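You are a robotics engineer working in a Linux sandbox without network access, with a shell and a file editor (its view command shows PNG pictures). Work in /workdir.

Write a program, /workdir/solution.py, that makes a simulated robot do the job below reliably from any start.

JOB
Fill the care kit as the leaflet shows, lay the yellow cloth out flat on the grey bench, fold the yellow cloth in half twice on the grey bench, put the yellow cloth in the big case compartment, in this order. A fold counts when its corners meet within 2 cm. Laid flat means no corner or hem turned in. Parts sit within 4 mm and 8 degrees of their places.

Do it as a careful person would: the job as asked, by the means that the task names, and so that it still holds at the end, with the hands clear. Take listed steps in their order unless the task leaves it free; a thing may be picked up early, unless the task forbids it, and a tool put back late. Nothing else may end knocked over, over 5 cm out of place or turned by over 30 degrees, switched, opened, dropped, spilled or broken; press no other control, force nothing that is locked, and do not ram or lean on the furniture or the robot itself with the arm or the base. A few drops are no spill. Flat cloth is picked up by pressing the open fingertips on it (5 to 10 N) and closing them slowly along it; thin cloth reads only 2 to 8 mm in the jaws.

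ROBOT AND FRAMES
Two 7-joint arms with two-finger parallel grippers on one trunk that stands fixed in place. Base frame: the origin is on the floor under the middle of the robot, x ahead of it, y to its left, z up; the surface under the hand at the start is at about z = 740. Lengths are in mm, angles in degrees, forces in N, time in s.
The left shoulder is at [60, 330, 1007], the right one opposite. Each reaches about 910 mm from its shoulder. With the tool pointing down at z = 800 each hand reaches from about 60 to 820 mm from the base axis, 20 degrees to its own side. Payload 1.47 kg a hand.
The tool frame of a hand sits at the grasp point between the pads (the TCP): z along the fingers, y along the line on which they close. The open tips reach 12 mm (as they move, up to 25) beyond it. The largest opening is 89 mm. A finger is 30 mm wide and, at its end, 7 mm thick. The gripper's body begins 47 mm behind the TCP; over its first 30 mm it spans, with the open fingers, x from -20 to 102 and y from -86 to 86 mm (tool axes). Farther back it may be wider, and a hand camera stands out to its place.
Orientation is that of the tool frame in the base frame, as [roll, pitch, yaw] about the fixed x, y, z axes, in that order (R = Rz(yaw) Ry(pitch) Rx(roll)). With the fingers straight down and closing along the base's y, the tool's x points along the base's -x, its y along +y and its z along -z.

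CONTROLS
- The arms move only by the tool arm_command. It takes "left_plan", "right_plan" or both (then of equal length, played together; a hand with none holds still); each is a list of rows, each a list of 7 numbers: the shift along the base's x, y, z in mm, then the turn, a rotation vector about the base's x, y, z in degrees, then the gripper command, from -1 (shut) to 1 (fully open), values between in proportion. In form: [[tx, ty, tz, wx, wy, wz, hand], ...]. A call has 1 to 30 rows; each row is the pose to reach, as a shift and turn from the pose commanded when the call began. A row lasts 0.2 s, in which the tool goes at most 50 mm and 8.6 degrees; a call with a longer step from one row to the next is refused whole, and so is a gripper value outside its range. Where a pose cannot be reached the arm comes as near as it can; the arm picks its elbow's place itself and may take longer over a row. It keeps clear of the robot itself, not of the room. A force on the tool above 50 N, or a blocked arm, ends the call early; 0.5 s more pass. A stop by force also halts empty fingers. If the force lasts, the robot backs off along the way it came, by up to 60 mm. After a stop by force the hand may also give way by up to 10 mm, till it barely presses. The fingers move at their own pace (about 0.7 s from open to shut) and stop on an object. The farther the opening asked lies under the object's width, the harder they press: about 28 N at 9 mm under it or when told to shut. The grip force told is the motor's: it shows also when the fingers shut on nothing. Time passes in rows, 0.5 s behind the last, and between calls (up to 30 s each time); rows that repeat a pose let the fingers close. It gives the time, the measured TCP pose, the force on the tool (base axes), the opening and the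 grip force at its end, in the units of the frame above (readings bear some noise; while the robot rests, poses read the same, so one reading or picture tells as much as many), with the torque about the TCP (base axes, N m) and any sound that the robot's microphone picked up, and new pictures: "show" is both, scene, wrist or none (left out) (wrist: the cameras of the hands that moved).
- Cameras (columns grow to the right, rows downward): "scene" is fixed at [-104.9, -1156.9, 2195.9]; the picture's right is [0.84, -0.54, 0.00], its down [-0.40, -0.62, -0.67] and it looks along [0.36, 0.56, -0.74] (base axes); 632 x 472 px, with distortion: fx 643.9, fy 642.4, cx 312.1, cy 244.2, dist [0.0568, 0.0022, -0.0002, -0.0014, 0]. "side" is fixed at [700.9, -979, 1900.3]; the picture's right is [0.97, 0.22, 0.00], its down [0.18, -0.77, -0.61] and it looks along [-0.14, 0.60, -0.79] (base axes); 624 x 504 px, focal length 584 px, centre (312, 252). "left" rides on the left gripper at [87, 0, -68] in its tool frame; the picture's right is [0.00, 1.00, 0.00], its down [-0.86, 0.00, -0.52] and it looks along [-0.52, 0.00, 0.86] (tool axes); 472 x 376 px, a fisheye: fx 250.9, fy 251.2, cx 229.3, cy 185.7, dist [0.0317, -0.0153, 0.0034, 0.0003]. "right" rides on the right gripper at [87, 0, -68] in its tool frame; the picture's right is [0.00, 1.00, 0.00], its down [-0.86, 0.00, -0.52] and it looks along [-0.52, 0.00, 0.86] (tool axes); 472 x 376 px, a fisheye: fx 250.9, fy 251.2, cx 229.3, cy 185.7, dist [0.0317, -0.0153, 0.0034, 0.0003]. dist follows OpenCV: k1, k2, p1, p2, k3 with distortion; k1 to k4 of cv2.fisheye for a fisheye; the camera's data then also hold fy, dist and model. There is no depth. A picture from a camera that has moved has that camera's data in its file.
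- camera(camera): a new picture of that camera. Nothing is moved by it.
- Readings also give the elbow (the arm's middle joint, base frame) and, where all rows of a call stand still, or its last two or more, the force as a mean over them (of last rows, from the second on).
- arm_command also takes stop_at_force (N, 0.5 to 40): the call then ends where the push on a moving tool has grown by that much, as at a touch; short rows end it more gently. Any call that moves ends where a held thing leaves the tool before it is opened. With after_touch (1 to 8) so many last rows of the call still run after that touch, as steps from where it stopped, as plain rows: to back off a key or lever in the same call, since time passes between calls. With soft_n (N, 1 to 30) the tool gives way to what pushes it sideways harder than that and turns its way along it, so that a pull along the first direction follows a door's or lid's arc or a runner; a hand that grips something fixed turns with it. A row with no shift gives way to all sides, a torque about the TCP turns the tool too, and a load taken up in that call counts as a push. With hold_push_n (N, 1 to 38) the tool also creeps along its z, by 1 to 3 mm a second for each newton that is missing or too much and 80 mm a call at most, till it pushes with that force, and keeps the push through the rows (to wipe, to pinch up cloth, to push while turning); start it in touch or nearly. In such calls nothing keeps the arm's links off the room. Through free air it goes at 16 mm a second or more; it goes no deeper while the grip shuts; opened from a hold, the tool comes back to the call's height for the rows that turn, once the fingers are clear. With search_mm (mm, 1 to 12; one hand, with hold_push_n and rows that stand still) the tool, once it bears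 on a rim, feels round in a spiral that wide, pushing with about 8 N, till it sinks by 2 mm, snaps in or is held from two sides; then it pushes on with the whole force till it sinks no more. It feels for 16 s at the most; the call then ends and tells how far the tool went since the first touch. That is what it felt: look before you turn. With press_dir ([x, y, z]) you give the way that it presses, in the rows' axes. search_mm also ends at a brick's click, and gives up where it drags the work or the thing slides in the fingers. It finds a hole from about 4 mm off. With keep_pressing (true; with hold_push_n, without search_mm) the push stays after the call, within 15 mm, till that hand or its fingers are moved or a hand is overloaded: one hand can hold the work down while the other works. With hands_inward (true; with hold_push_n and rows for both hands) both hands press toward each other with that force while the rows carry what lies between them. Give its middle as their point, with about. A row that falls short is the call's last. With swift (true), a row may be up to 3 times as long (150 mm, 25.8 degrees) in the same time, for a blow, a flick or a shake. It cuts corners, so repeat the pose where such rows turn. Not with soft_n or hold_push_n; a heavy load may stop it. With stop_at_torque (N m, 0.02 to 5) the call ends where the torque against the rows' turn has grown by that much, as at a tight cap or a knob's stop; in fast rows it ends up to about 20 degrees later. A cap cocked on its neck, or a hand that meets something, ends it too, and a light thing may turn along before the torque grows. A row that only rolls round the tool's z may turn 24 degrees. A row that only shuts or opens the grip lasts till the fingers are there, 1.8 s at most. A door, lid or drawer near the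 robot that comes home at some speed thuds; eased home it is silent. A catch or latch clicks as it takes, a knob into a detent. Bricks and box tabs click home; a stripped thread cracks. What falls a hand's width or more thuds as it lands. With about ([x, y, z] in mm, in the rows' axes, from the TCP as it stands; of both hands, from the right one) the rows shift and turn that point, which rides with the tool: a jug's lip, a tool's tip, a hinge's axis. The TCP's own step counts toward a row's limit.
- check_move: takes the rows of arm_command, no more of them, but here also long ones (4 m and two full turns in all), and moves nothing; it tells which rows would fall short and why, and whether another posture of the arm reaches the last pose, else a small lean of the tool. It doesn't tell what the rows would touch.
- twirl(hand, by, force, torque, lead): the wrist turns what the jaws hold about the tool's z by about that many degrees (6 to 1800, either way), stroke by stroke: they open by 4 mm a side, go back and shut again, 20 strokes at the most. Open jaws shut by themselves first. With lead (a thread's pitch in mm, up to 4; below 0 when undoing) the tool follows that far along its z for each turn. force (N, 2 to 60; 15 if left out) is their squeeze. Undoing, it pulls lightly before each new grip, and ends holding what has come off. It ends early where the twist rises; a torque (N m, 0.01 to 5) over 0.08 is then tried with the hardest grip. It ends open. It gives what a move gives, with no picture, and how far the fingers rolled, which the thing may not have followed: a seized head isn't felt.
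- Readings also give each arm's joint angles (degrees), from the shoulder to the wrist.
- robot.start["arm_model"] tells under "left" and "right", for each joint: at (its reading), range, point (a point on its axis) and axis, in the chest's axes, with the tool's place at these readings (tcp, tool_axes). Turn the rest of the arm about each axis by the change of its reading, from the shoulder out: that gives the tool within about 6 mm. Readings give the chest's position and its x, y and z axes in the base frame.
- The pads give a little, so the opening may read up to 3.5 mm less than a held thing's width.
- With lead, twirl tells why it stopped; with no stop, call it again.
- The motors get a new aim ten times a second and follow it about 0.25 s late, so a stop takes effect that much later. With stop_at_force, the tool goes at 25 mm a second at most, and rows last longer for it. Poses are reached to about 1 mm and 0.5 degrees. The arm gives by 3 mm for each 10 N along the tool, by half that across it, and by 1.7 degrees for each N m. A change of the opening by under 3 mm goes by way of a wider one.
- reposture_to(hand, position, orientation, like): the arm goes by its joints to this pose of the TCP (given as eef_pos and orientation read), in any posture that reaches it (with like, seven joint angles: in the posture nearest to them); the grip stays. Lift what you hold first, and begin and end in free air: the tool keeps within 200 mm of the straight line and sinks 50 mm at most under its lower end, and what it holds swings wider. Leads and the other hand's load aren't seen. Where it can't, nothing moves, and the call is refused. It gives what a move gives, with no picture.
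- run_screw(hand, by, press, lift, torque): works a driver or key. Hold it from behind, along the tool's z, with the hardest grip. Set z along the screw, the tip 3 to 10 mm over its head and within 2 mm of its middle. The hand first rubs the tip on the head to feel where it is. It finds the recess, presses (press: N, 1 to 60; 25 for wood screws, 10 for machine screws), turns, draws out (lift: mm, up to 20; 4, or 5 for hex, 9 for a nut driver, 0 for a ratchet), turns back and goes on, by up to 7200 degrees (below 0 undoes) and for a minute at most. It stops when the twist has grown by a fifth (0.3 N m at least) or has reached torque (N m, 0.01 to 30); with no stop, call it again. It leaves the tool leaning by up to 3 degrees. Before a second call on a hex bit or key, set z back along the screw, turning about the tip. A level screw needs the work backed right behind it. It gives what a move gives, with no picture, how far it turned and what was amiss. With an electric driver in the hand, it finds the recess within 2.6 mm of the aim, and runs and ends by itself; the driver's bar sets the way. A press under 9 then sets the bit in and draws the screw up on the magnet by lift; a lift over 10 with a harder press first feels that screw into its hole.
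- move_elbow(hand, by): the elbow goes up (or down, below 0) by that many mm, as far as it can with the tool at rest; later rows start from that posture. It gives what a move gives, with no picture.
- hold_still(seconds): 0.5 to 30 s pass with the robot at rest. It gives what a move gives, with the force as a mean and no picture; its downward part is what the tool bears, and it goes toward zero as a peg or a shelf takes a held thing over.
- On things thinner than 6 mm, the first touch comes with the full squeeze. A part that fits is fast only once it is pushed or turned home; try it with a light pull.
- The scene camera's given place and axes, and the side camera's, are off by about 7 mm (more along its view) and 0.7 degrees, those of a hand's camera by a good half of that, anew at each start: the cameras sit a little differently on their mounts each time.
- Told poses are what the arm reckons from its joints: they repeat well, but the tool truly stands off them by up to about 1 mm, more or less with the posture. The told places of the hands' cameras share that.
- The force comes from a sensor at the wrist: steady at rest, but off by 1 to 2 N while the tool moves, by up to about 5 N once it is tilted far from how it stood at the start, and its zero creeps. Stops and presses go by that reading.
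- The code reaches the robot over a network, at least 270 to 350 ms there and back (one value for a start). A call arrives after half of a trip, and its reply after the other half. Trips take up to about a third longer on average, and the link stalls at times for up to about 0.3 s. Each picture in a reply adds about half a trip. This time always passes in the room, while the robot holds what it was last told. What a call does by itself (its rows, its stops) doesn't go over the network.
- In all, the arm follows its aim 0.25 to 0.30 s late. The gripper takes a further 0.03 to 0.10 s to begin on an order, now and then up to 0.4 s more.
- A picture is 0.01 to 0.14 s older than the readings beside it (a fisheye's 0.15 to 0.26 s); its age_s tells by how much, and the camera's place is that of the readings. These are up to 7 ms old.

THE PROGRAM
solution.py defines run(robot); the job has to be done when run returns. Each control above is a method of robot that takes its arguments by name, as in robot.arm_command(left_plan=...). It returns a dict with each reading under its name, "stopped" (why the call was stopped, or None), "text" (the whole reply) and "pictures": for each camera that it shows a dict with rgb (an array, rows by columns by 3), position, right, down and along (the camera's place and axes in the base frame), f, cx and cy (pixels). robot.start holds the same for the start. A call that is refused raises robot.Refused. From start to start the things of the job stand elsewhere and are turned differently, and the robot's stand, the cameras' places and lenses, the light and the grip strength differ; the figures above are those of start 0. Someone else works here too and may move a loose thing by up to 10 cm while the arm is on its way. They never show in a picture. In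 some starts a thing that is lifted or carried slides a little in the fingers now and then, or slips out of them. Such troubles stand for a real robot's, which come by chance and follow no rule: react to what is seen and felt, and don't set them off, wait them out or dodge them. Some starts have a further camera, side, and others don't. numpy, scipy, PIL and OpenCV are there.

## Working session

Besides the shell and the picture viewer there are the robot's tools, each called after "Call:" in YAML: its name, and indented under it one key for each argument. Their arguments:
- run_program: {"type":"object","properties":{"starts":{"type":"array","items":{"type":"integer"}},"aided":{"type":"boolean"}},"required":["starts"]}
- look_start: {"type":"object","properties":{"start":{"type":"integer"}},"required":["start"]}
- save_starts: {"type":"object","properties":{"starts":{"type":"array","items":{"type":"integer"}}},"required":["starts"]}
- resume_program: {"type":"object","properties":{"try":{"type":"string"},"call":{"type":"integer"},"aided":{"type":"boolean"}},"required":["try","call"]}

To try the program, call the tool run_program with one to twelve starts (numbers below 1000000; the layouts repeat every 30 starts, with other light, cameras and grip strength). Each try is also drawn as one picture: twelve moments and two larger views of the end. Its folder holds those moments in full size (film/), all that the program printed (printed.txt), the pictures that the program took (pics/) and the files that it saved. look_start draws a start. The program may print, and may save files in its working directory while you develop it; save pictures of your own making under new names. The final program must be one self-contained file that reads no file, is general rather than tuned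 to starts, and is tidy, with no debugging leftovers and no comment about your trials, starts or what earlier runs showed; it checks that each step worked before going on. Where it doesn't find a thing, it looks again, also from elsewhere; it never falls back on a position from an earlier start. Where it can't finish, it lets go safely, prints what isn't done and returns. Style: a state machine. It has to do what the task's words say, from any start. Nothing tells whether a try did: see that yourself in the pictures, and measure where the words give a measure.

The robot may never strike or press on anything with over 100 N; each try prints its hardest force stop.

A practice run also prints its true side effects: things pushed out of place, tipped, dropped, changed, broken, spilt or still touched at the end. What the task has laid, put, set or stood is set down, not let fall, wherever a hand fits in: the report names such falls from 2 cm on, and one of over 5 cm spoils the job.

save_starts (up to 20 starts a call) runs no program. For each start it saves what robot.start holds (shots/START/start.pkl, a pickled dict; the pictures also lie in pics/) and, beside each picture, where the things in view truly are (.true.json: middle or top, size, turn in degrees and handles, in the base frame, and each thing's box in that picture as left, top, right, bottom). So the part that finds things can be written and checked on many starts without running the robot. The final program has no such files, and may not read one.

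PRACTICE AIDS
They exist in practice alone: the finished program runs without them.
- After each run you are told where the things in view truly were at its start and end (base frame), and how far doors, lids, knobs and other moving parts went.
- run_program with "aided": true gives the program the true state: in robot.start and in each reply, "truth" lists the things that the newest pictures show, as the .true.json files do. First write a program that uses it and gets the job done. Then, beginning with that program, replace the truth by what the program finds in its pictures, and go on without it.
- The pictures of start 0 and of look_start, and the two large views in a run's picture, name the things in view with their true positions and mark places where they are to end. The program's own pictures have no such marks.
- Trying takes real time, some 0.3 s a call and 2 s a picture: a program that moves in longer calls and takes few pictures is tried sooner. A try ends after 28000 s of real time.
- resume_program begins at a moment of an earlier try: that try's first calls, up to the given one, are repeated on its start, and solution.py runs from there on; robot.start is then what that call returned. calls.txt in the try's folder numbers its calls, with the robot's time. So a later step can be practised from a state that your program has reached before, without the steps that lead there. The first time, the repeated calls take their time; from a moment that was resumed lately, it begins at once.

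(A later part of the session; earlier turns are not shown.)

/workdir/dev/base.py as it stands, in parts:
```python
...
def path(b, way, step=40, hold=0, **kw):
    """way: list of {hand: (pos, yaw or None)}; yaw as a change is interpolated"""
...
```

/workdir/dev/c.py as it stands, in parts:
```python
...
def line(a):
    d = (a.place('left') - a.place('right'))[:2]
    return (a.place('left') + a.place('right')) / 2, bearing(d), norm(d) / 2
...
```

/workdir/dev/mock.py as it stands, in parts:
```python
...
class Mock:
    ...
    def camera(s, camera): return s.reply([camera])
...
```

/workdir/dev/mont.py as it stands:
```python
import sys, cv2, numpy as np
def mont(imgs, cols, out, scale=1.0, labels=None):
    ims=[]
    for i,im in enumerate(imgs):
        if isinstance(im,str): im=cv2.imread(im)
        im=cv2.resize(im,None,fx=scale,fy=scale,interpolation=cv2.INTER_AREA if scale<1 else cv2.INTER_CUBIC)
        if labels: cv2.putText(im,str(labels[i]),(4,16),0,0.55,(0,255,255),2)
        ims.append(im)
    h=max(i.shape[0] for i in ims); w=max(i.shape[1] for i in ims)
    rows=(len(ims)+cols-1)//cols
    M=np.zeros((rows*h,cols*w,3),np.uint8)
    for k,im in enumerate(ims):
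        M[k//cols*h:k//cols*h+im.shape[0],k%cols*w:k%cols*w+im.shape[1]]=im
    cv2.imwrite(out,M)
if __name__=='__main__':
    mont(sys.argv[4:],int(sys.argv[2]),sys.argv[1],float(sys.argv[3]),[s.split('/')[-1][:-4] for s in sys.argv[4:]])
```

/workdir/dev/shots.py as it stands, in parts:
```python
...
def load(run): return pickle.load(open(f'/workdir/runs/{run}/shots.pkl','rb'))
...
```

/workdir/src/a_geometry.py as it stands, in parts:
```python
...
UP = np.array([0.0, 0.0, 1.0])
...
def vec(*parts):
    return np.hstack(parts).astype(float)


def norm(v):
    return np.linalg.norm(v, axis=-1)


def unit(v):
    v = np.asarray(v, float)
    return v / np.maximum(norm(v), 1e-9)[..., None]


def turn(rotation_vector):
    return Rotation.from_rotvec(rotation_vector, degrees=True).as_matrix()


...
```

Call:
run_program:
  starts: [0,1,3,13,17,20,21,23,25,28,6,8]
  aided: true

```text
start 0: the program ran to its end; ended at 98 s after 31 calls; force stops 0; side effects: none; picture: runs/034_start0/film.png
truly, at the start (base frame, mm): wax tin middle [499.0, -196.0, 760.0], turned 71.0 degrees; round sponge middle [502.0, -603.0, 761.0], turned -96.0 degrees; oil bottle middle [573.0, -247.0, 790.0], turned 93.0 degrees; grease tub middle [509.0, -367.0, 770.0], turned 22.0 degrees; paint bottle middle [597.0, -495.0, 777.0], turned 13.0 degrees; saddle brush middle [669.0, -324.0, 756.0], turned -92.0 degrees; yellow cloth middle [426.0, 172.0, 757.0], its own corners [[300.0, 163.0, 742.0], [402.0, 167.0, 741.0], [568.0, 227.0, 741.0], [397.0, 110.0, 741.0]], 26% lying open; grey bench top [585.0, -200.0, 740.0], turned -90.0 degrees; big case compartment top [343.0, -337.0, 757.0], turned -90.0 degrees; care kit work board middle [415.0, -400.0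, 746.0], turned -90.0 degrees; care kit case middle [343.0, -400.0, 767.0], turned -90.0 degrees
truly, at the end (base frame, mm): wax tin middle [499.0, -196.0, 760.0], turned 71.0 degrees; round sponge middle [502.0, -603.0, 761.0], turned -96.0 degrees; oil bottle middle [573.0, -247.0, 790.0], turned 93.0 degrees; grease tub middle [509.0, -367.0, 770.0], turned 22.0 degrees; paint bottle middle [597.0, -495.0, 777.0], turned 13.0 degrees; saddle brush middle [669.0, -324.0, 756.0], turned -92.0 degrees; yellow cloth middle [426.0, 172.0, 757.0], its own corners [[300.0, 163.0, 742.0], [402.0, 167.0, 741.0], [568.0, 227.0, 741.0], [397.0, 110.0, 741.0]], 26% lying open; grey bench top [585.0, -200.0, 740.0], turned -90.0 degrees; big case compartment top [343.0, -337.0, 757.0], turned -90.0 degrees; care kit case middle [343.0, -400.0, 767.0], turned -90.0 degrees; care kit work board middle [415.0, -400.0, 746.0], turned -90.0 degrees; care kit leaflet middle [777.0, -414.0, 873.0], turned -95.0 degrees

start 1: the program ran to its end; ended at 94 s after 32 calls; force stops 0; side effects: none; picture: runs/034_start1/film.png
truly, at the start (base frame, mm): wax tin middle [666.0, -120.0, 765.0], turned 135.0 degrees; round sponge middle [628.0, -496.0, 763.0], turned -73.0 degrees; oil bottle middle [732.0, -401.0, 773.0], turned 121.0 degrees; grease tub middle [589.0, -260.0, 770.0], turned -153.0 degrees; paint bottle middle [686.0, -326.0, 777.0], turned -105.0 degrees; saddle brush middle [673.0, -247.0, 768.0], turned 124.0 degrees; yellow cloth middle [558.0, 264.0, 755.0], its own corners [[452.0, 201.0, 741.0], [540.0, 260.0, 741.0], [669.0, 381.0, 741.0], [609.0, 181.0, 741.0]], 27% lying open; grey bench top [685.0, -100.0, 740.0], turned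 -90.0 degrees; big case compartment top [443.0, -237.0, 757.0], turned -90.0 degrees; care kit case middle [443.0, -300.0, 767.0], turned -90.0 degrees
truly, at the end (base frame, mm): wax tin middle [666.0, -120.0, 765.0], turned 135.0 degrees; round sponge middle [628.0, -496.0, 763.0], turned -73.0 degrees; oil bottle middle [732.0, -401.0, 773.0], turned 121.0 degrees; grease tub middle [589.0, -260.0, 770.0], turned -153.0 degrees; paint bottle middle [686.0, -326.0, 777.0], turned -105.0 degrees; saddle brush middle [673.0, -247.0, 768.0], turned 124.0 degrees; yellow cloth middle [558.0, 264.0, 755.0], its own corners [[452.0, 201.0, 741.0], [540.0, 260.0, 741.0], [669.0, 381.0, 741.0], [609.0, 181.0, 741.0]], 27% lying open; grey bench top [685.0, -100.0, 740.0], turned -90.0 degrees; big case compartment top [443.0, -237.0, 757.0], turned -90.0 degrees; care kit case middle [443.0, -300.0, 767.0], turned -90.0 degrees; care kit work board middle [515.0, -300.0, 746.0], turned -90.0 degrees; care kit leaflet middle [840.0, -307.0, 873.0], turned -90.0 degrees

start 3: the program ran to its end; ended at 95 s after 32 calls; force stops 0; side effects: none; picture: runs/034_start3/film.png
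truly, at the start (base frame, mm): wax tin middle [533.0, -95.0, 765.0], turned 174.0 degrees; round sponge middle [491.0, -457.0, 755.0], turned -22.0 degrees; oil bottle middle [550.0, -432.0, 790.0], turned 93.0 degrees; grease tub middle [639.0, -154.0, 758.0], turned -89.0 degrees; paint bottle middle [477.0, -335.0, 777.0], turned 71.0 degrees; saddle brush middle [576.0, -334.0, 768.0], turned 103.0 degrees; yellow cloth middle [539.0, 314.0, 758.0], its own corners [[412.0, 306.0, 742.0], [515.0, 314.0, 741.0], [658.0, 398.0, 741.0], [546.0, 247.0, 741.0]], 25% lying open; grey bench top [585.0, -50.0, 740.0], turned -90.0 degrees; big case compartment top [343.0, -187.0, 757.0], turned -90.0 degrees; care kit work board middle [415.0, -250.0, 746.0], turned -90.0 degrees; care kit case middle [343.0, -250.0, 767.0], turned -90.0 degrees; care kit leaflet middle [766.0, -254.0, 873.0], turned -94.0 degrees
truly, at the end (base frame, mm): wax tin middle [533.0, -95.0, 765.0], turned 174.0 degrees; round sponge middle [491.0, -457.0, 755.0], turned -22.0 degrees; oil bottle middle [550.0, -432.0, 790.0], turned 93.0 degrees; grease tub middle [639.0, -154.0, 758.0], turned -89.0 degrees; paint bottle middle [477.0, -335.0, 777.0], turned 71.0 degrees; saddle brush middle [576.0, -334.0, 768.0], turned 103.0 degrees; yellow cloth middle [539.0, 314.0, 758.0], its own corners [[412.0, 306.0, 742.0], [515.0, 314.0, 741.0], [658.0, 398.0, 741.0], [546.0, 247.0, 741.0]], 25% lying open; grey bench top [585.0, -50.0, 740.0], turned -90.0 degrees; big case compartment top [343.0, -187.0, 757.0], turned -90.0 degrees; care kit case middle [343.0, -250.0, 767.0], turned -90.0 degrees; care kit work board middle [415.0, -250.0, 746.0], turned -90.0 degrees; care kit leaflet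 middle [766.0, -254.0, 873.0], turned -94.0 degrees

start 13: the program ran to its end; ended at 94 s after 32 calls; force stops 0; side effects: none; picture: runs/034_start13/film.png
truly, at the start (base frame, mm): wax tin middle [580.0, -214.0, 765.0], turned -155.0 degrees; round sponge middle [579.0, -560.0, 755.0], turned -27.0 degrees; oil bottle middle [540.0, -455.0, 790.0], turned -54.0 degrees; grease tub middle [501.0, -306.0, 770.0], turned 134.0 degrees; paint bottle middle [626.0, -478.0, 752.0], turned 88.0 degrees; saddle brush middle [578.0, -323.0, 768.0], turned -78.0 degrees; yellow cloth middle [520.0, 283.0, 762.0], its own corners [[404.0, 265.0, 741.0], [515.0, 280.0, 740.0], [612.0, 372.0, 741.0], [484.0, 254.0, 788.0]], 21% lying open; grey bench top [585.0, -150.0, 740.0], turned -90.0 degrees; big case compartment top [343.0, -287.0, 757.0], turned -90.0 degrees; care kit work board middle [415.0, -350.0, 746.0], turned -90.0 degrees; care kit leaflet middle [766.0, -364.0, 873.0], turned -87.0 degrees; care kit case middle [343.0, -350.0, 767.0], turned -90.0 degrees
truly, at the end (base frame, mm): wax tin middle [580.0, -214.0, 765.0], turned -155.0 degrees; round sponge middle [579.0, -560.0, 755.0], turned -27.0 degrees; oil bottle middle [540.0, -455.0, 790.0], turned -54.0 degrees; grease tub middle [501.0, -306.0, 770.0], turned 134.0 degrees; paint bottle middle [626.0, -478.0, 752.0], turned 88.0 degrees; saddle brush middle [578.0, -323.0, 768.0], turned -78.0 degrees; yellow cloth middle [520.0, 283.0, 762.0], its own corners [[404.0, 265.0, 741.0], [515.0, 280.0, 740.0], [612.0, 372.0, 741.0], [484.0, 254.0, 788.0]], 21% lying open; grey bench top [585.0, -150.0, 740.0], turned -90.0 degrees; big case compartment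 top [343.0, -287.0, 757.0], turned -90.0 degrees; care kit case middle [343.0, -350.0, 767.0], turned -90.0 degrees; care kit work board middle [415.0, -350.0, 746.0], turned -90.0 degrees; care kit leaflet middle [766.0, -364.0, 873.0], turned -87.0 degrees

start 17: the program ran to its end; ended at 92 s after 31 calls; force stops 0; side effects: none; picture: runs/034_start17/film.png
truly, at the start (base frame, mm): wax tin middle [674.0, -247.0, 765.0], turned -115.0 degrees; round sponge middle [605.0, -153.0, 763.0], turned 177.0 degrees; oil bottle middle [743.0, -454.0, 755.0], turned 88.0 degrees; grease tub middle [617.0, -456.0, 770.0], turned -174.0 degrees; paint bottle middle [713.0, -516.0, 765.0], turned 32.0 degrees; saddle brush middle [673.0, -350.0, 768.0], turned -90.0 degrees; yellow cloth middle [568.0, 320.0, 757.0], its own corners [[445.0, 306.0, 742.0], [544.0, 290.0, 741.0], [659.0, 425.0, 741.0], [560.0, 258.0, 741.0]], 25% lying open; grey bench top [685.0, -150.0, 740.0], turned -90.0 degrees; big case compartment top [443.0, -287.0, 757.0], turned -90.0 degrees; care kit case middle [443.0, -350.0, 767.0], turned -90.0 degrees; care kit work board middle [515.0, -350.0, 746.0], turned -90.0 degrees; care kit leaflet middle [869.0, -337.0, 873.0], turned -84.0 degrees
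truly, at the end (base frame, mm): wax tin middle [674.0, -247.0, 765.0], turned -115.0 degrees; round sponge middle [605.0, -153.0, 763.0], turned 177.0 degrees; oil bottle middle [743.0, -454.0, 755.0], turned 88.0 degrees; grease tub middle [617.0, -456.0, 770.0], turned -174.0 degrees; paint bottle middle [713.0, -516.0, 765.0], turned 32.0 degrees; saddle brush middle [673.0, -350.0, 768.0], turned -90.0 degrees; yellow cloth middle [568.0, 320.0, 757.0], its own corners [[445.0, 306.0, 742.0], [544.0, 290.0, 741.0], [659.0, 425.0, 741.0], [560.0, 258.0, 741.0]], 25% lying open; grey bench top [685.0, -150.0, 740.0], turned -90.0 degrees; big case compartment top [443.0, -287.0, 757.0], turned -90.0 degrees; care kit case middle [443.0, -350.0, 767.0], turned -90.0 degrees; care kit work board middle [515.0, -350.0, 746.0], turned -90.0 degrees; care kit leaflet middle [869.0, -337.0, 873.0], turned -84.0 degrees

start 20: the program ran to its end; ended at 87 s after 32 calls; force stops 0; side effects: none; picture: runs/034_start20/film.png
truly, at the start (base frame, mm): wax tin middle [551.0, -145.0, 765.0], turned 41.0 degrees; round sponge middle [648.0, -159.0, 767.0], turned -23.0 degrees; oil bottle middle [708.0, -380.0, 755.0], turned -99.0 degrees; grease tub middle [550.0, -290.0, 770.0], turned -90.0 degrees; paint bottle middle [590.0, -379.0, 777.0], turned 33.0 degrees; saddle brush middle [634.0, -475.0, 755.0], turned 179.0 degrees; yellow cloth middle [576.0, 307.0, 758.0], its own corners [[466.0, 282.0, 741.0], [554.0, 315.0, 741.0], [694.0, 396.0, 741.0], [618.0, 220.0, 741.0]], 26% lying open; grey bench top [635.0, -50.0, 740.0], turned -90.0 degrees; big case compartment top [393.0, -187.0, 757.0], turned -90.0 degrees; care kit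 case middle [393.0, -250.0, 767.0], turned -90.0 degrees
truly, at the end (base frame, mm): wax tin middle [551.0, -145.0, 765.0], turned 41.0 degrees; round sponge middle [648.0, -159.0, 767.0], turned -23.0 degrees; oil bottle middle [708.0, -380.0, 755.0], turned -99.0 degrees; grease tub middle [550.0, -290.0, 770.0], turned -90.0 degrees; paint bottle middle [590.0, -379.0, 777.0], turned 33.0 degrees; saddle brush middle [634.0, -475.0, 755.0], turned 179.0 degrees; yellow cloth middle [576.0, 307.0, 758.0], its own corners [[466.0, 282.0, 741.0], [554.0, 315.0, 741.0], [694.0, 396.0, 741.0], [618.0, 220.0, 741.0]], 26% lying open; grey bench top [635.0, -50.0, 740.0], turned -90.0 degrees; big case compartment top [393.0, -187.0, 757.0], turned -90.0 degrees; care kit case middle [393.0, -250.0, 767.0], turned -90.0 degrees; care kit work board middle [465.0, -250.0, 746.0], turned -90.0 degrees; care kit leaflet middle [831.0, -268.0, 873.0], turned -84.0 degrees

start 21: the program ran to its end; ended at 106 s after 32 calls; force stops 0; side effects: none; picture: runs/034_start21/film.png
truly, at the start (base frame, mm): wax tin middle [565.0, -175.0, 765.0], turned -90.0 degrees; round sponge middle [544.0, -83.0, 755.0], turned 103.0 degrees; oil bottle middle [633.0, -537.0, 755.0], turned -174.0 degrees; grease tub middle [542.0, -468.0, 770.0], turned 81.0 degrees; paint bottle middle [630.0, -166.0, 777.0], turned -107.0 degrees; saddle brush middle [577.0, -234.0, 768.0], turned 179.0 degrees; yellow cloth middle [513.0, 282.0, 760.0], its own corners [[418.0, 224.0, 741.0], [502.0, 265.0, 740.0], [571.0, 411.0, 741.0], [509.0, 238.0, 750.0]], 18% lying open; grey bench top [635.0, -100.0, 740.0], turned -90.0 degrees; big case compartment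 top [393.0, -237.0, 757.0], turned -90.0 degrees; care kit case middle [393.0, -300.0, 767.0], turned -90.0 degrees; care kit work board middle [465.0, -300.0, 746.0], turned -90.0 degrees
truly, at the end (base frame, mm): wax tin middle [565.0, -175.0, 765.0], turned -90.0 degrees; round sponge middle [544.0, -83.0, 755.0], turned 103.0 degrees; oil bottle middle [633.0, -537.0, 755.0], turned -174.0 degrees; grease tub middle [542.0, -468.0, 770.0], turned 81.0 degrees; paint bottle middle [630.0, -166.0, 777.0], turned -107.0 degrees; saddle brush middle [577.0, -234.0, 768.0], turned 179.0 degrees; yellow cloth middle [513.0, 282.0, 760.0], its own corners [[418.0, 224.0, 741.0], [502.0, 265.0, 740.0], [571.0, 411.0, 741.0], [509.0, 238.0, 750.0]], 18% lying open; grey bench top [635.0, -100.0, 740.0], turned -90.0 degrees; big case compartment top [393.0, -237.0, 757.0], turned -90.0 degrees; care kit case middle [393.0, -300.0, 767.0], turned -90.0 degrees; care kit work board middle [465.0, -300.0, 746.0], turned -90.0 degrees; care kit leaflet middle [832.0, -316.0, 873.0], turned -89.0 degrees

start 23: the program ran to its end; ended at 88 s after 32 calls; force stops 0; side effects: none; picture: runs/034_start23/film.png
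truly, at the start (base frame, mm): wax tin middle [593.0, -128.0, 765.0], turned -11.0 degrees; round sponge middle [639.0, -399.0, 767.0], turned -136.0 degrees; oil bottle middle [633.0, -472.0, 778.0], turned 104.0 degrees; grease tub middle [584.0, -292.0, 770.0], turned 70.0 degrees; paint bottle middle [546.0, -466.0, 752.0], turned 2.0 degrees; saddle brush middle [695.0, -293.0, 755.0], turned -73.0 degrees; yellow cloth middle [495.0, 354.0, 758.0], its own corners [[384.0, 356.0, 741.0], [470.0, 332.0, 741.0], [641.0, 418.0, 741.0], [455.0, 268.0, 741.0]], 29% lying open; grey bench top [635.0, -50.0, 740.0], turned -90.0 degrees; big case compartment top [393.0, -187.0, 757.0], turned -90.0 degrees
truly, at the end (base frame, mm): wax tin middle [593.0, -128.0, 765.0], turned -11.0 degrees; round sponge middle [639.0, -399.0, 767.0], turned -136.0 degrees; oil bottle middle [633.0, -472.0, 778.0], turned 104.0 degrees; grease tub middle [584.0, -292.0, 770.0], turned 70.0 degrees; paint bottle middle [546.0, -466.0, 752.0], turned 2.0 degrees; saddle brush middle [695.0, -293.0, 755.0], turned -73.0 degrees; yellow cloth middle [495.0, 354.0, 758.0], its own corners [[384.0, 356.0, 741.0], [470.0, 332.0, 741.0], [641.0, 418.0, 741.0], [455.0, 268.0, 741.0]], 29% lying open; grey bench top [635.0, -50.0, 740.0], turned -90.0 degrees; big case compartment top [393.0, -187.0, 757.0], turned -90.0 degrees; care kit case middle [393.0, -250.0, 767.0], turned -90.0 degrees; care kit work board middle [465.0, -250.0, 746.0], turned -90.0 degrees; care kit leaflet middle [826.0, -259.0, 873.0], turned -88.0 degrees

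start 25: the program ran to its end; ended at 92 s after 32 calls; force stops 0; side effects: none; picture: runs/034_start25/film.png
truly, at the start (base frame, mm): wax tin middle [499.0, -96.0, 765.0], turned -166.0 degrees; round sponge middle [505.0, -210.0, 767.0], turned -90.0 degrees; oil bottle middle [576.0, -479.0, 778.0], turned -178.0 degrees; grease tub middle [585.0, -157.0, 770.0], turned 63.0 degrees; paint bottle middle [506.0, -463.0, 752.0], turned 174.0 degrees; saddle brush middle [621.0, -265.0, 756.0], turned -85.0 degrees; yellow cloth middle [459.0, 304.0, 759.0], its own corners [[354.0, 242.0, 741.0], [439.0, 294.0, 741.0], [529.0, 440.0, 741.0], [490.0, 216.0, 741.0]], 29% lying open; grey bench top [585.0, -50.0, 740.0], turned -90.0 degrees; big case compartment top [343.0, -187.0, 757.0], turned -90.0 degrees; care kit work board middle [415.0, -250.0, 746.0], turned -90.0 degrees; care kit case middle [343.0, -250.0, 767.0], turned -90.0 degrees; care kit leaflet middle [758.0, -267.0, 873.0], turned -92.0 degrees
truly, at the end (base frame, mm): wax tin middle [499.0, -96.0, 765.0], turned -166.0 degrees; round sponge middle [505.0, -210.0, 767.0], turned -90.0 degrees; oil bottle middle [576.0, -479.0, 778.0], turned -178.0 degrees; grease tub middle [585.0, -157.0, 770.0], turned 63.0 degrees; paint bottle middle [506.0, -463.0, 752.0], turned 174.0 degrees; saddle brush middle [621.0, -265.0, 756.0], turned -85.0 degrees; yellow cloth middle [459.0, 304.0, 759.0], its own corners [[354.0, 242.0, 741.0], [439.0, 294.0, 741.0], [529.0, 440.0, 741.0], [490.0, 216.0, 741.0]], 29% lying open; grey bench top [585.0, -50.0, 740.0], turned -90.0 degrees; big case compartment top [343.0, -187.0, 757.0], turned -90.0 degrees; care kit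 case middle [343.0, -250.0, 767.0], turned -90.0 degrees; care kit work board middle [415.0, -250.0, 746.0], turned -90.0 degrees; care kit leaflet middle [758.0, -267.0, 873.0], turned -92.0 degrees

start 28: the program ran to its end; ended at 100 s after 32 calls; force stops 0; side effects: none; picture: runs/034_start28/film.png
truly, at the start (base frame, mm): wax tin middle [562.0, -142.0, 759.0], turned -173.0 degrees; round sponge middle [602.0, -478.0, 767.0], turned -128.0 degrees; oil bottle middle [666.0, -449.0, 778.0], turned 90.0 degrees; grease tub middle [594.0, -577.0, 758.0], turned -177.0 degrees; paint bottle middle [623.0, -216.0, 777.0], turned -176.0 degrees; saddle brush middle [573.0, -285.0, 768.0], turned 143.0 degrees; yellow cloth middle [508.0, 189.0, 762.0], its own corners [[404.0, 135.0, 741.0], [491.0, 179.0, 741.0], [611.0, 309.0, 741.0], [506.0, 127.0, 748.0]], 25% lying open; grey bench top [635.0, -150.0, 740.0], turned -90.0 degrees; big case compartment top [393.0, -287.0, 757.0], turned -90.0 degrees; care kit case middle [393.0, -350.0, 767.0], turned -90.0 degrees
truly, at the end (base frame, mm): wax tin middle [562.0, -142.0, 759.0], turned -173.0 degrees; round sponge middle [602.0, -478.0, 767.0], turned -128.0 degrees; oil bottle middle [666.0, -449.0, 778.0], turned 90.0 degrees; grease tub middle [594.0, -577.0, 758.0], turned -177.0 degrees; paint bottle middle [623.0, -216.0, 777.0], turned -176.0 degrees; saddle brush middle [573.0, -285.0, 768.0], turned 143.0 degrees; yellow cloth middle [508.0, 189.0, 762.0], its own corners [[404.0, 135.0, 741.0], [491.0, 179.0, 741.0], [611.0, 309.0, 741.0], [506.0, 127.0, 748.0]], 25% lying open; grey bench top [635.0, -150.0, 740.0], turned -90.0 degrees; big case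 compartment top [393.0, -287.0, 757.0], turned -90.0 degrees; care kit case middle [393.0, -350.0, 767.0], turned -90.0 degrees; care kit work board middle [465.0, -350.0, 746.0], turned -90.0 degrees; care kit leaflet middle [815.0, -357.0, 873.0], turned -89.0 degrees

start 6: the program ran to its end; ended at 98 s after 32 calls; force stops 0; side effects: none; picture: runs/034_start6/film.png
truly, at the start (base frame, mm): wax tin middle [528.0, -167.0, 765.0], turned 108.0 degrees; round sponge middle [522.0, -251.0, 767.0], turned -178.0 degrees; oil bottle middle [486.0, -462.0, 790.0], turned 59.0 degrees; grease tub middle [581.0, -248.0, 770.0], turned 63.0 degrees; paint bottle middle [591.0, -313.0, 777.0], turned -32.0 degrees; saddle brush middle [577.0, -424.0, 768.0], turned -14.0 degrees; yellow cloth middle [458.0, 273.0, 758.0], its own corners [[339.0, 258.0, 741.0], [446.0, 262.0, 741.0], [582.0, 349.0, 741.0], [474.0, 198.0, 741.0]], 24% lying open; grey bench top [585.0, -150.0, 740.0], turned -90.0 degrees; big case compartment top [343.0, -287.0, 757.0], turned -90.0 degrees; care kit work board middle [415.0, -350.0, 746.0], turned -90.0 degrees; care kit case middle [343.0, -350.0, 767.0], turned -90.0 degrees
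truly, at the end (base frame, mm): wax tin middle [528.0, -167.0, 765.0], turned 108.0 degrees; round sponge middle [522.0, -251.0, 767.0], turned -178.0 degrees; oil bottle middle [486.0, -462.0, 790.0], turned 59.0 degrees; grease tub middle [581.0, -248.0, 770.0], turned 63.0 degrees; paint bottle middle [591.0, -313.0, 777.0], turned -32.0 degrees; saddle brush middle [577.0, -424.0, 768.0], turned -14.0 degrees; yellow cloth middle [458.0, 273.0, 758.0], its own corners [[339.0, 258.0, 741.0], [446.0, 262.0, 741.0], [582.0, 349.0, 741.0], [474.0, 198.0, 741.0]], 24% lying open; grey bench top [585.0, -150.0, 740.0], turned -90.0 degrees; big case compartment top [343.0, -287.0, 757.0], turned -90.0 degrees; care kit case middle [343.0, -350.0, 767.0], turned -90.0 degrees; care kit work board middle [415.0, -350.0, 746.0], turned -90.0 degrees; care kit leaflet middle [774.0, -333.0, 873.0], turned -95.0 degrees

start 8: the program ran to its end; ended at 88 s after 32 calls; force stops 0; side effects: none; picture: runs/034_start8/film.png
truly, at the start (base frame, mm): wax tin middle [686.0, -68.0, 765.0], turned -92.0 degrees; round sponge middle [600.0, -298.0, 767.0], turned 11.0 degrees; oil bottle middle [624.0, -371.0, 790.0], turned 21.0 degrees; grease tub middle [631.0, 6.0, 763.0], turned -131.0 degrees; paint bottle middle [706.0, -410.0, 765.0], turned 83.0 degrees; saddle brush middle [673.0, -200.0, 768.0], turned -90.0 degrees; yellow cloth middle [552.0, 353.0, 755.0], its own corners [[439.0, 361.0, 741.0], [529.0, 346.0, 741.0], [670.0, 416.0, 741.0], [541.0, 265.0, 741.0]], 26% lying open; grey bench top [685.0, 0.0, 740.0], turned -90.0 degrees; big case compartment top [443.0, -137.0, 757.0], turned -90.0 degrees
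truly, at the end (base frame, mm): wax tin middle [686.0, -68.0, 765.0], turned -92.0 degrees; round sponge middle [600.0, -298.0, 767.0], turned 11.0 degrees; oil bottle middle [624.0, -371.0, 790.0], turned 21.0 degrees; grease tub middle [631.0, 6.0, 763.0], turned -131.0 degrees; paint bottle middle [706.0, -410.0, 765.0], turned 83.0 degrees; saddle brush middle [673.0, -200.0, 768.0], turned -90.0 degrees; yellow cloth middle [552.0, 353.0, 755.0], its own corners [[439.0, 361.0, 741.0], [529.0, 346.0, 741.0], [670.0, 416.0, 741.0], [541.0, 265.0, 741.0]], 26% lying open; grey bench top [685.0, 0.0, 740.0], turned -90.0 degrees; big case compartment top [443.0, -137.0, 757.0], turned -90.0 degrees; care kit case middle [443.0, -200.0, 767.0], turned -90.0 degrees; care kit work board middle [515.0, -200.0, 746.0], turned -90.0 degrees; care kit leaflet middle [871.0, -190.0, 873.0], turned -101.0 degrees
```

```bash
cd /workdir; grep -h SHOT runs/034_*/log.txt | grep -v "True None"; cat > dev/sv.py <<'EOF'
import pickle, numpy as np, sys
sys.path.insert(0,'/workdir/dev')
from mont import mont
SV=[0, 1, 3, 13, 17, 20, 21, 23, 25, 28, 6, 8]
def survey(i):
    S=pickle.load(open(f'/workdir/runs/034_start{i}/shots.pkl','rb')); T={}
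    for s in S:
        for t in s['truth'] or []: T[t['name']]=t
    return {s['tag']:s for s in S if 'tag' in s}, T
def bgr(s): return np.ascontiguousarray(np.asarray(s['pic']['rgb'])[:,:,::-1])
EOF
python3 -c "
import sys; sys.path.insert(0,'dev')
from sv import *
S,T=survey(1); k=['first','c0','c1','c2','p0','p1','p2','p3','oil bottle:0','oil bottle:1','l0','l1']
mont([bgr(S[t]) for t in k],4,'v/a.png',1,k)"
```

```text
SHOT l1 False skipped
SHOT l1 False skipped
```

View /workdir/v/a.png

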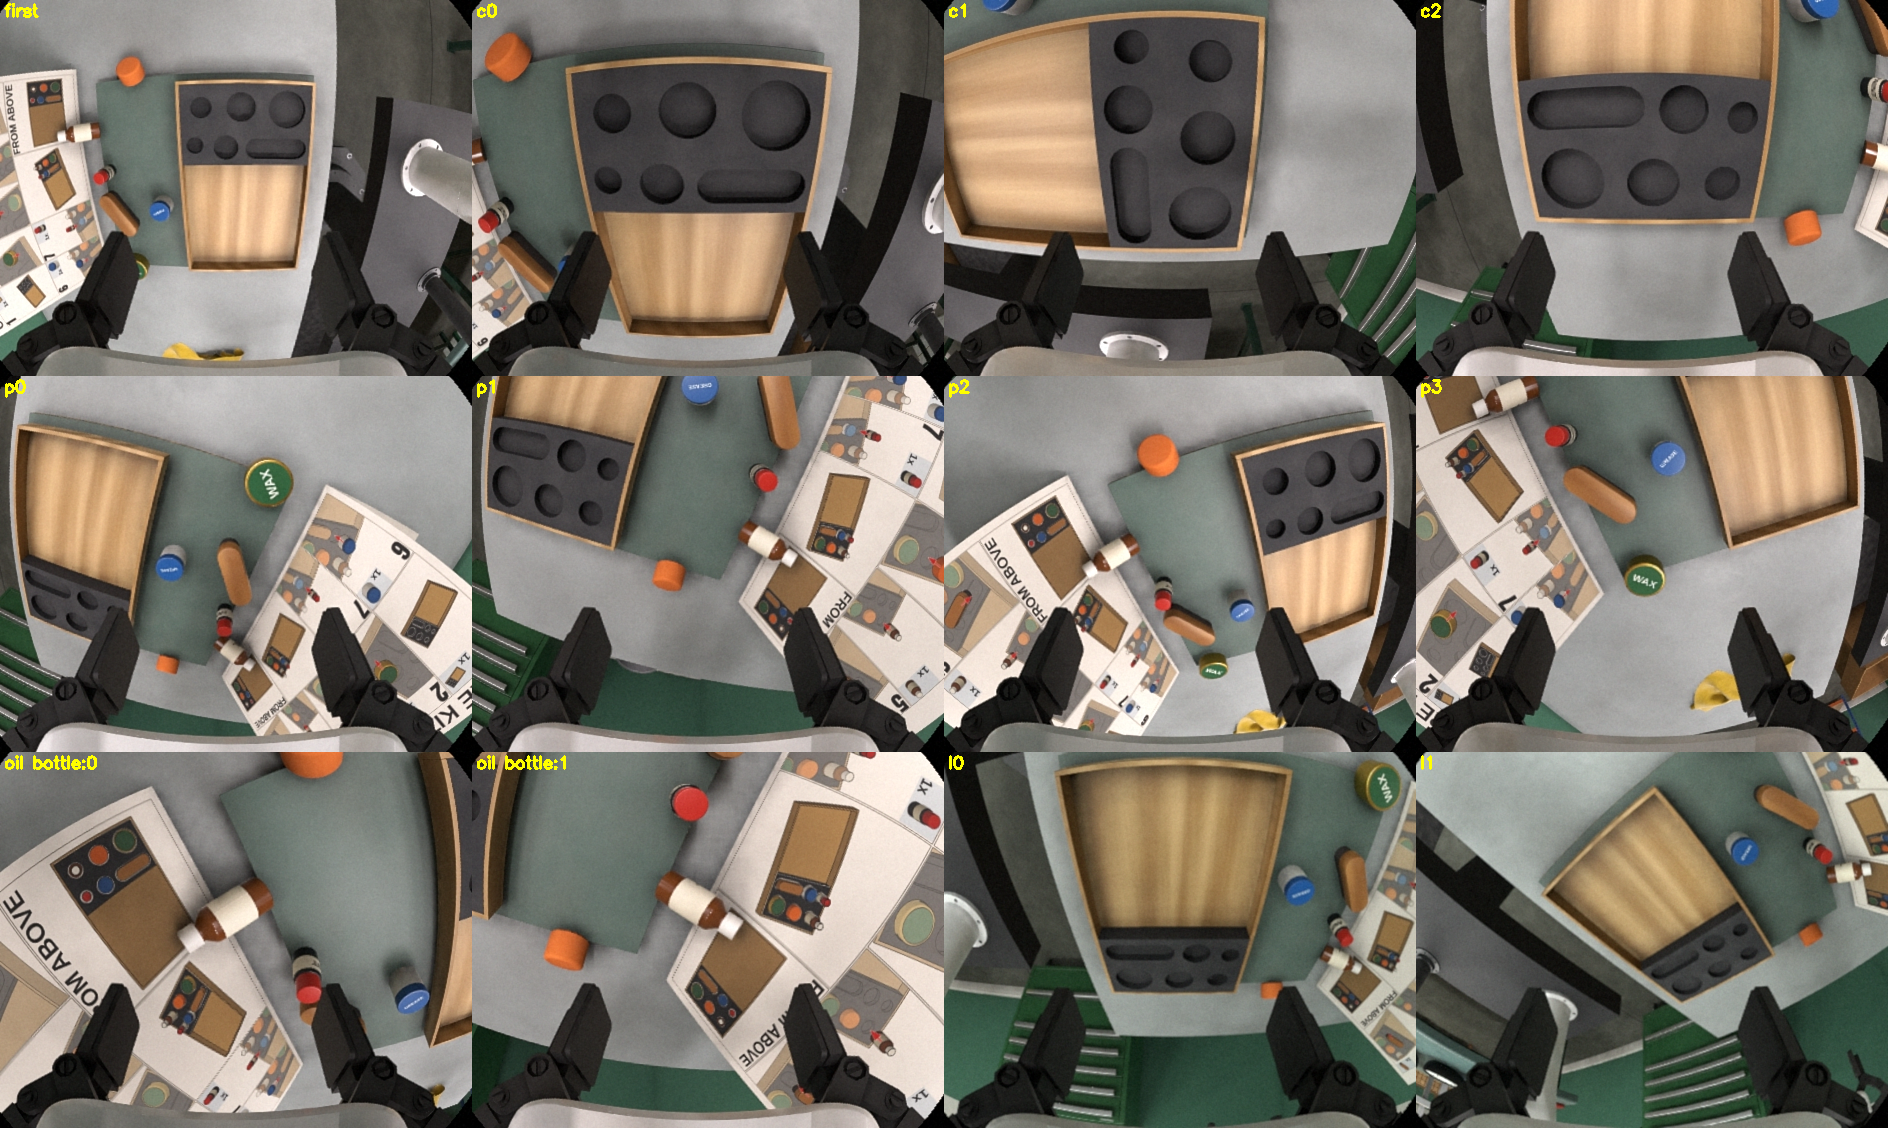

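```bash
cd /workdir; cat > src/c_vision.py <<'EOF'


# ------------------------------------------------------------------ pictures

class Pose:
    """A place with axes; pose(points) takes a thing's own points to the frame in which it stands."""

    def __init__(self, place=(0, 0, 0), axes=np.eye(3)):
        self.place, self.axes = np.array(place, float), np.array(axes, float)

    def __call__(self, points):
        return np.asarray(points, float) @ self.axes.T + self.place

    def __matmul__(self, other):
        return Pose(self(other.place), self.axes @ other.axes)

    def own(self, points):
        return (np.asarray(points, float) - self.place) @ self.axes

    def inverse(self):
        return Pose(self.own([0, 0, 0]), self.axes.T)

    def moved(self, change):
        """Shifted by change[:3] and turned about its place by the rotation vector change[3:]."""
        return Pose(self.place + change[:3], turn(change[3:]) @ self.axes)


def level_pose(x, y, z, yaw):
    return Pose([x, y, z], turn([0, 0, yaw]))


class Camera:
    """What is learnt about a hand's camera: how it really sits on its mount, and its colour cast."""

    def __init__(self):
        self.mount = np.zeros(6)
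        self.cast = np.ones(3)


class View:
    """One fisheye picture of a hand's camera."""

    def __init__(self, picture, camera, hand_pose, opening):
        self.camera, self.hand_pose, self.opening = camera, hand_pose, opening
        self.told = Pose(picture["position"], np.array([picture["right"], picture["down"], picture["along"]]).T)
        self.focal, self.centre = vec(picture["f"], picture["fy"]), vec(picture["cx"], picture["cy"])
        self.bend = vec(picture["dist"][3::-1], 1)
        self.rgb = np.asarray(picture["rgb"], np.float32)

    def pose(self, mount=None):
        return self.told @ Pose().moved(self.camera.mount if mount is None else mount)

    def project(self, points, mount=None):
        seen = self.pose(mount).own(points)
        radius = np.maximum(np.hypot(seen[..., 0], seen[..., 1]), 1e-9)
        angle = np.minimum(np.arctan2(radius, seen[..., 2]), 1.5)
        return self.centre + self.focal * seen[..., :2] * (angle * np.polyval(self.bend, angle ** 2) / radius)[..., None]

    def rays(self, pixels):
        offset = (np.asarray(pixels, float) - self.centre) / self.focal
        angle = bent = norm(offset)
        for _ in range(4):
            angle = bent / np.polyval(self.bend, angle ** 2)
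        return np.concatenate([unit(offset) * np.sin(angle)[..., None], np.cos(angle)[..., None]], -1) @ self.pose().axes.T

    def on_level(self, pixels, z):
        """The points at height z that these pixels show."""
        eye, rays = self.pose().place, self.rays(pixels)
        return eye + rays * ((z - eye[2]) / np.minimum(rays[..., 2], -0.05))[..., None]


def sample(image, pixels, outside=0.0):
    """The image's values at these pixels, of any array shape."""
    flat = np.asarray(pixels, np.float32).reshape(-1, 2)
    sheet = np.resize(flat, (len(flat) // 1024 + 1, 1024, 2))
    values = cv2.remap(image, sheet, None, cv2.INTER_LINEAR, borderMode=cv2.BORDER_CONSTANT, borderValue=[outside] * 4)
    return values.reshape(-1, *image.shape[2:])[:len(flat)].reshape(*np.shape(pixels)[:-1], *image.shape[2:])
EOF
cat > dev/env.py <<'EOF'
import sys, glob, os
sys.path.insert(0,'/workdir/dev')
for f in sorted(glob.glob('/workdir/src/*.py')): exec(compile(open(f).read(), f, 'exec'))
from sv import *
np.set_printoptions(precision=2, suppress=True, linewidth=200)
def view_of(s, cam):
    r = s['readings']; h = s['name']
    return View(s['pic'], cam, Pose(r[h + '_eef_pos'], Rotation.from_euler('xyz', r[h + '_orientation'], degrees=True).as_matrix()), r[h + '_width'])
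def case_of(T):
    b = T['big case compartment']['top']; return level_pose(b[0], b[1] - 63, 782, 0)
def draw(im, px, col=(0, 255, 0), k=1):
    for p in np.reshape(px, (-1, 2)): cv2.circle(im, (int((p[0] + .5) * k * 16 - 8), int((p[1] + .5) * k * 16 - 8)), 10, col, -1, cv2.LINE_AA, 4)
EOF
cat > /tmp/t.py <<'EOF'
exec(open('/workdir/dev/env.py').read())
ims=[]
for i in (1,8):
  S,T=survey(i); C=case_of(T); cam=Camera()
  for t in ('c0','c1','c2'):
    v=view_of(S[t],cam); g=np.mgrid[-115:115:.5,-180:-20:.5].transpose(1,2,0)
    im=sample(v.rgb,v.project(C(np.dstack([g,0*g[...,0]]))))
    im=np.clip(im*2.2,0,255).astype(np.uint8)[:,:,::-1].copy()
    for x in range(-100,101,50): cv2.line(im,(0,(x+115)*2),(8,(x+115)*2),(0,0,255))
    cv2.rectangle(im,((180-165)*2,30),((180-39)*2,430),(0,255,0))
    ims.append(im)
mont(ims,6,'/workdir/v/a.png',1,['']*6)
print(S['c0']['pic'].keys(), S['c0']['pic']['age_s'])
EOF
python3 /tmp/t.py
```

```text
dict_keys(['position', 'right', 'down', 'along', 'f', 'cx', 'cy', 'fy', 'dist', 'model', 'age_s', 'rgb']) 0.161
```

View /workdir/v/a.png

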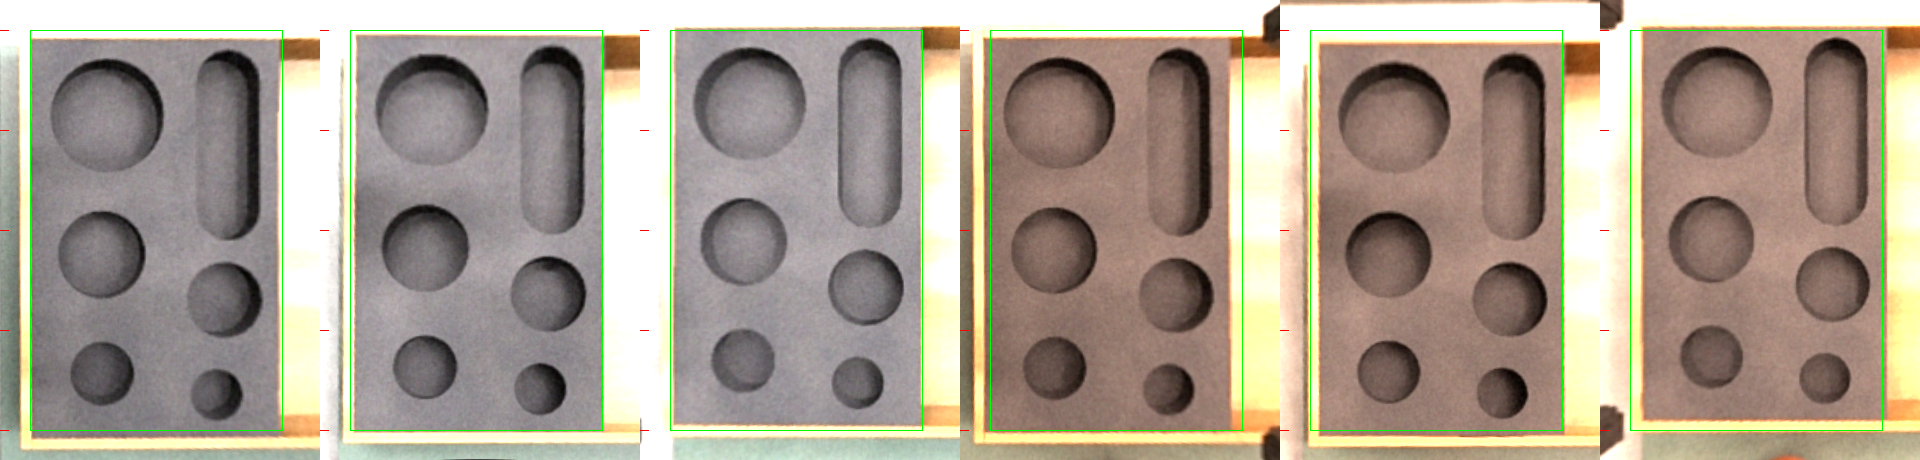

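```bash
cd /workdir; cat > /tmp/t.py <<'EOF'
exec(open('/workdir/dev/env.py').read())
def ring(x,y,r,a,n=40):
    t=np.linspace(0,2*np.pi,n,endpoint=False)+0.05; o=np.stack([np.cos(t),np.sin(t),0*t],1)
    p=o*r+[x,y,0]; p[:,0]+=a*np.sign(o[:,0])
    if a:
        s=np.linspace(-a,a,12)
        for sg in (1,-1):
            p=np.vstack([p,np.stack([x+s,0*s+y+sg*r,0*s],1)]); o=np.vstack([o,np.tile([0,sg,0],(12,1))])
    return p,o
def line(p,q,o,n): return np.linspace(p,q,n), np.tile(o,(n,1)).astype(float)
dims=np.array([100,-165,-40.5, -62,-127.5,28, 8,-128,21.5, 67,-128,16, -48,-67,16,32, 29,-67,19, 77,-70.5,13, 0.0])
def model(d,eye):
    hw,y0,y1=d[:3]; z=-25 if eye[1]>y1 else 0
    L=[line([-hw,-160,0],[-hw,-46,0],[-1,0,0],25),line([hw,-160,0],[hw,-46,0],[1,0,0],25),line([-95,y0,0],[95,y0,0],[0,-1,0],35),line([-70,y1,z],[70,y1,z],[0,1,0],30)]
    L+=[ring(*d[3:6],0),ring(*d[6:9],0),ring(*d[9:12],0),ring(*d[12:16]),ring(*d[16:19],0),ring(*d[19:22],0)]
    return np.vstack([l[0] for l in L]),np.vstack([l[1] for l in L])
def snap(v,P,O,reach):
    px=v.project(P); t=unit(v.project(P+np.cross(O,UP))-px); n=t@[[0,1],[-1,0]]; n*=np.sign(np.sum(n*(v.project(P+O)-px),-1))[:,None]
    s=np.arange(-reach-1.5,reach+1.6,.5)
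    g=px[:,None,None]+s[None,:,None,None]*n[:,None,None]+np.array([-2,-1,0,1,2])[None,None,:,None]*t[:,None,None]
    prof=sample(v.rgb.mean(-1),g).mean(-1)
    d=ndimage.gaussian_filter1d(prof,1.6,axis=1,order=1,mode='nearest')
    k=d[:,2:-2].argmax(1)+2; r=np.arange(len(k)); a,b,c=d[r,k-1],d[r,k],d[r,k+1]
    off=s[k]+.5*np.clip(.5*(a-c)/np.minimum(a-2*b+c,-1e-6),-1,1)
    w=np.clip(b/1.5,0,1)*(abs(off)<reach)*(px>3).all(1)*(px<[468,225]).all(1)
    return px+off[:,None]*n,n,w
res=[];allv=[]
for i in SV:
    S,T=survey(i); C=case_of(T); cam=Camera(); V=[view_of(S[t],cam) for t in ('c0','c1','c2','first')]
    allv.append([V,C,np.zeros(9)])
def resid(V,C,x,d,M):
    Cc=C.moved(vec(x[6:8],0,0,0,x[8])); out=[x[:6]/[4,4,4,.4,.4,.4]*.3]
    for v,(tg,n,w) in zip(V,M):
        P,O=model(d,C.own(v.told.place)); e=np.sum((v.project(Cc(P),x[:6])-tg)*n,-1); e[:115]+=d[-1]; out.append(e*w)
    return np.concatenate(out)
def meas(V,C,x,d,reach):
    V[0].camera.mount=x[:6]; Cc=C.moved(vec(x[6:8],0,0,0,x[8])); M=[]
    for v in V:
        P,O=model(d,C.own(v.told.place)); tg,n,w=snap(v,Cc(P),O@Cc.axes.T,reach)
        if reach>6: w[115:]=0
        M.append((tg,n,w))
    return M
for it,reach in enumerate((14,5,3,2,2,2,2)):
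    MM=[]
    for A in allv:
        V,C,x=A; M=meas(V,C,x,dims,reach); MM.append(M)
        A[2]=optimize.least_squares(lambda x:resid(V,C,x,dims,M),x,loss='cauchy',f_scale=max(.4,reach/5)).x
    if it>0:
        dims=optimize.least_squares(lambda d:np.concatenate([resid(V,C,x,d,M) for (V,C,x),M in zip(allv,MM)]+[(d[:2]-[100,-165])*300]),dims,loss='soft_l1',f_scale=.4,max_nfev=6).x
        print(dims)
for i,(V,C,x),M in zip(SV,allv,MM):
    e=resid(V,C,x,dims,M)[6:]; print(i,x,np.median(abs(e[e!=0])).round(2))
EOF
time python3 /tmp/t.py
```

```text
[ 100.   -165.    -40.06  -61.68 -127.21   28.14    7.7  -129.1    21.74   67.13 -128.18   15.81  -48.27  -66.5    15.82   32.03   29.51  -67.39   18.72   77.12  -70.59   12.72   -0.07]
[ 100.   -165.    -40.02  -61.71 -127.09   28.18    7.71 -129.12   21.78   67.14 -128.32   15.84  -47.61  -66.4    15.87   31.47   29.65  -67.43   18.79   77.24  -70.75   12.81   -0.05]
[ 100.   -165.    -40.02  -61.71 -126.98   28.19    7.71 -129.13   21.78   67.16 -128.44   15.84  -47.5   -66.31   15.88   31.48   29.78  -67.47   18.79   77.37  -70.88   12.81   -0.03]
[ 100.   -165.    -40.02  -61.72 -126.88   28.2     7.72 -129.16   21.79   67.18 -128.56   15.85  -47.4   -66.23   15.89   31.49   29.9   -67.51   18.8    77.5   -71.     12.81   -0.02]
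[ 100.   -164.98  -40.02  -61.73 -126.79   28.2     7.73 -129.18   21.8    67.21 -128.68   15.85  -47.3   -66.16   15.89   31.5    30.02  -67.55   18.81   77.63  -71.13   12.82    0.  ]
[ 100.   -164.96  -40.05  -61.73 -126.71   28.21    7.74 -129.21   21.8    67.24 -128.8    15.86  -47.2   -66.09   15.89   31.5    30.13  -67.6    18.81   77.75  -71.24   12.82    0.03]
0 [-0.15  4.6  -2.24  0.27 -0.23  0.56  1.05 -0.74 -0.71] 0.2
1 [ 6.52  0.22 -0.07 -0.1  -1.39  2.51  6.83 -0.12 -3.15] 0.25
3 [-1.09 -2.56 -6.78 -0.73  0.16 -0.02 -0.01  0.06  0.04] 0.15
13 [-0.65  2.39  3.42  0.22  0.28  0.48  1.55 -0.26 -0.46] 0.18
17 [-1.94  0.06 -7.02 -0.19 -0.12 -0.03  1.49 -1.18 -0.83] 0.23
20 [-5.56  3.98 -1.7  -0.5   0.05 -0.38  0.22 -0.38 -0.01] 0.15
21 [-2.11  0.38  1.19 -0.25  0.5   0.01  0.44 -0.14 -0.66] 0.16
23 [ 0.75 -0.82 11.64 -0.36  0.65 -0.15  0.7  -0.36 -0.21] 0.17
25 [ 4.92 -3.5   3.82 -0.59  0.36 -0.66 -0.79  0.12  0.18] 0.17
28 [ 2.12 -1.39 -2.53 -0.24  0.42  0.12  1.28 -0.25 -0.24] 0.18
6 [ 1.73 -0.01  6.26  0.16  0.58  0.36  2.49 -0.52 -0.51] 0.18
8 [ 2.38  4.06 -0.55 -0.08  0.08  0.24  0.74 -0.05 -0.44] 0.18
real	0m19.808s
user	0m31.210s
sys	0m0.214s
```

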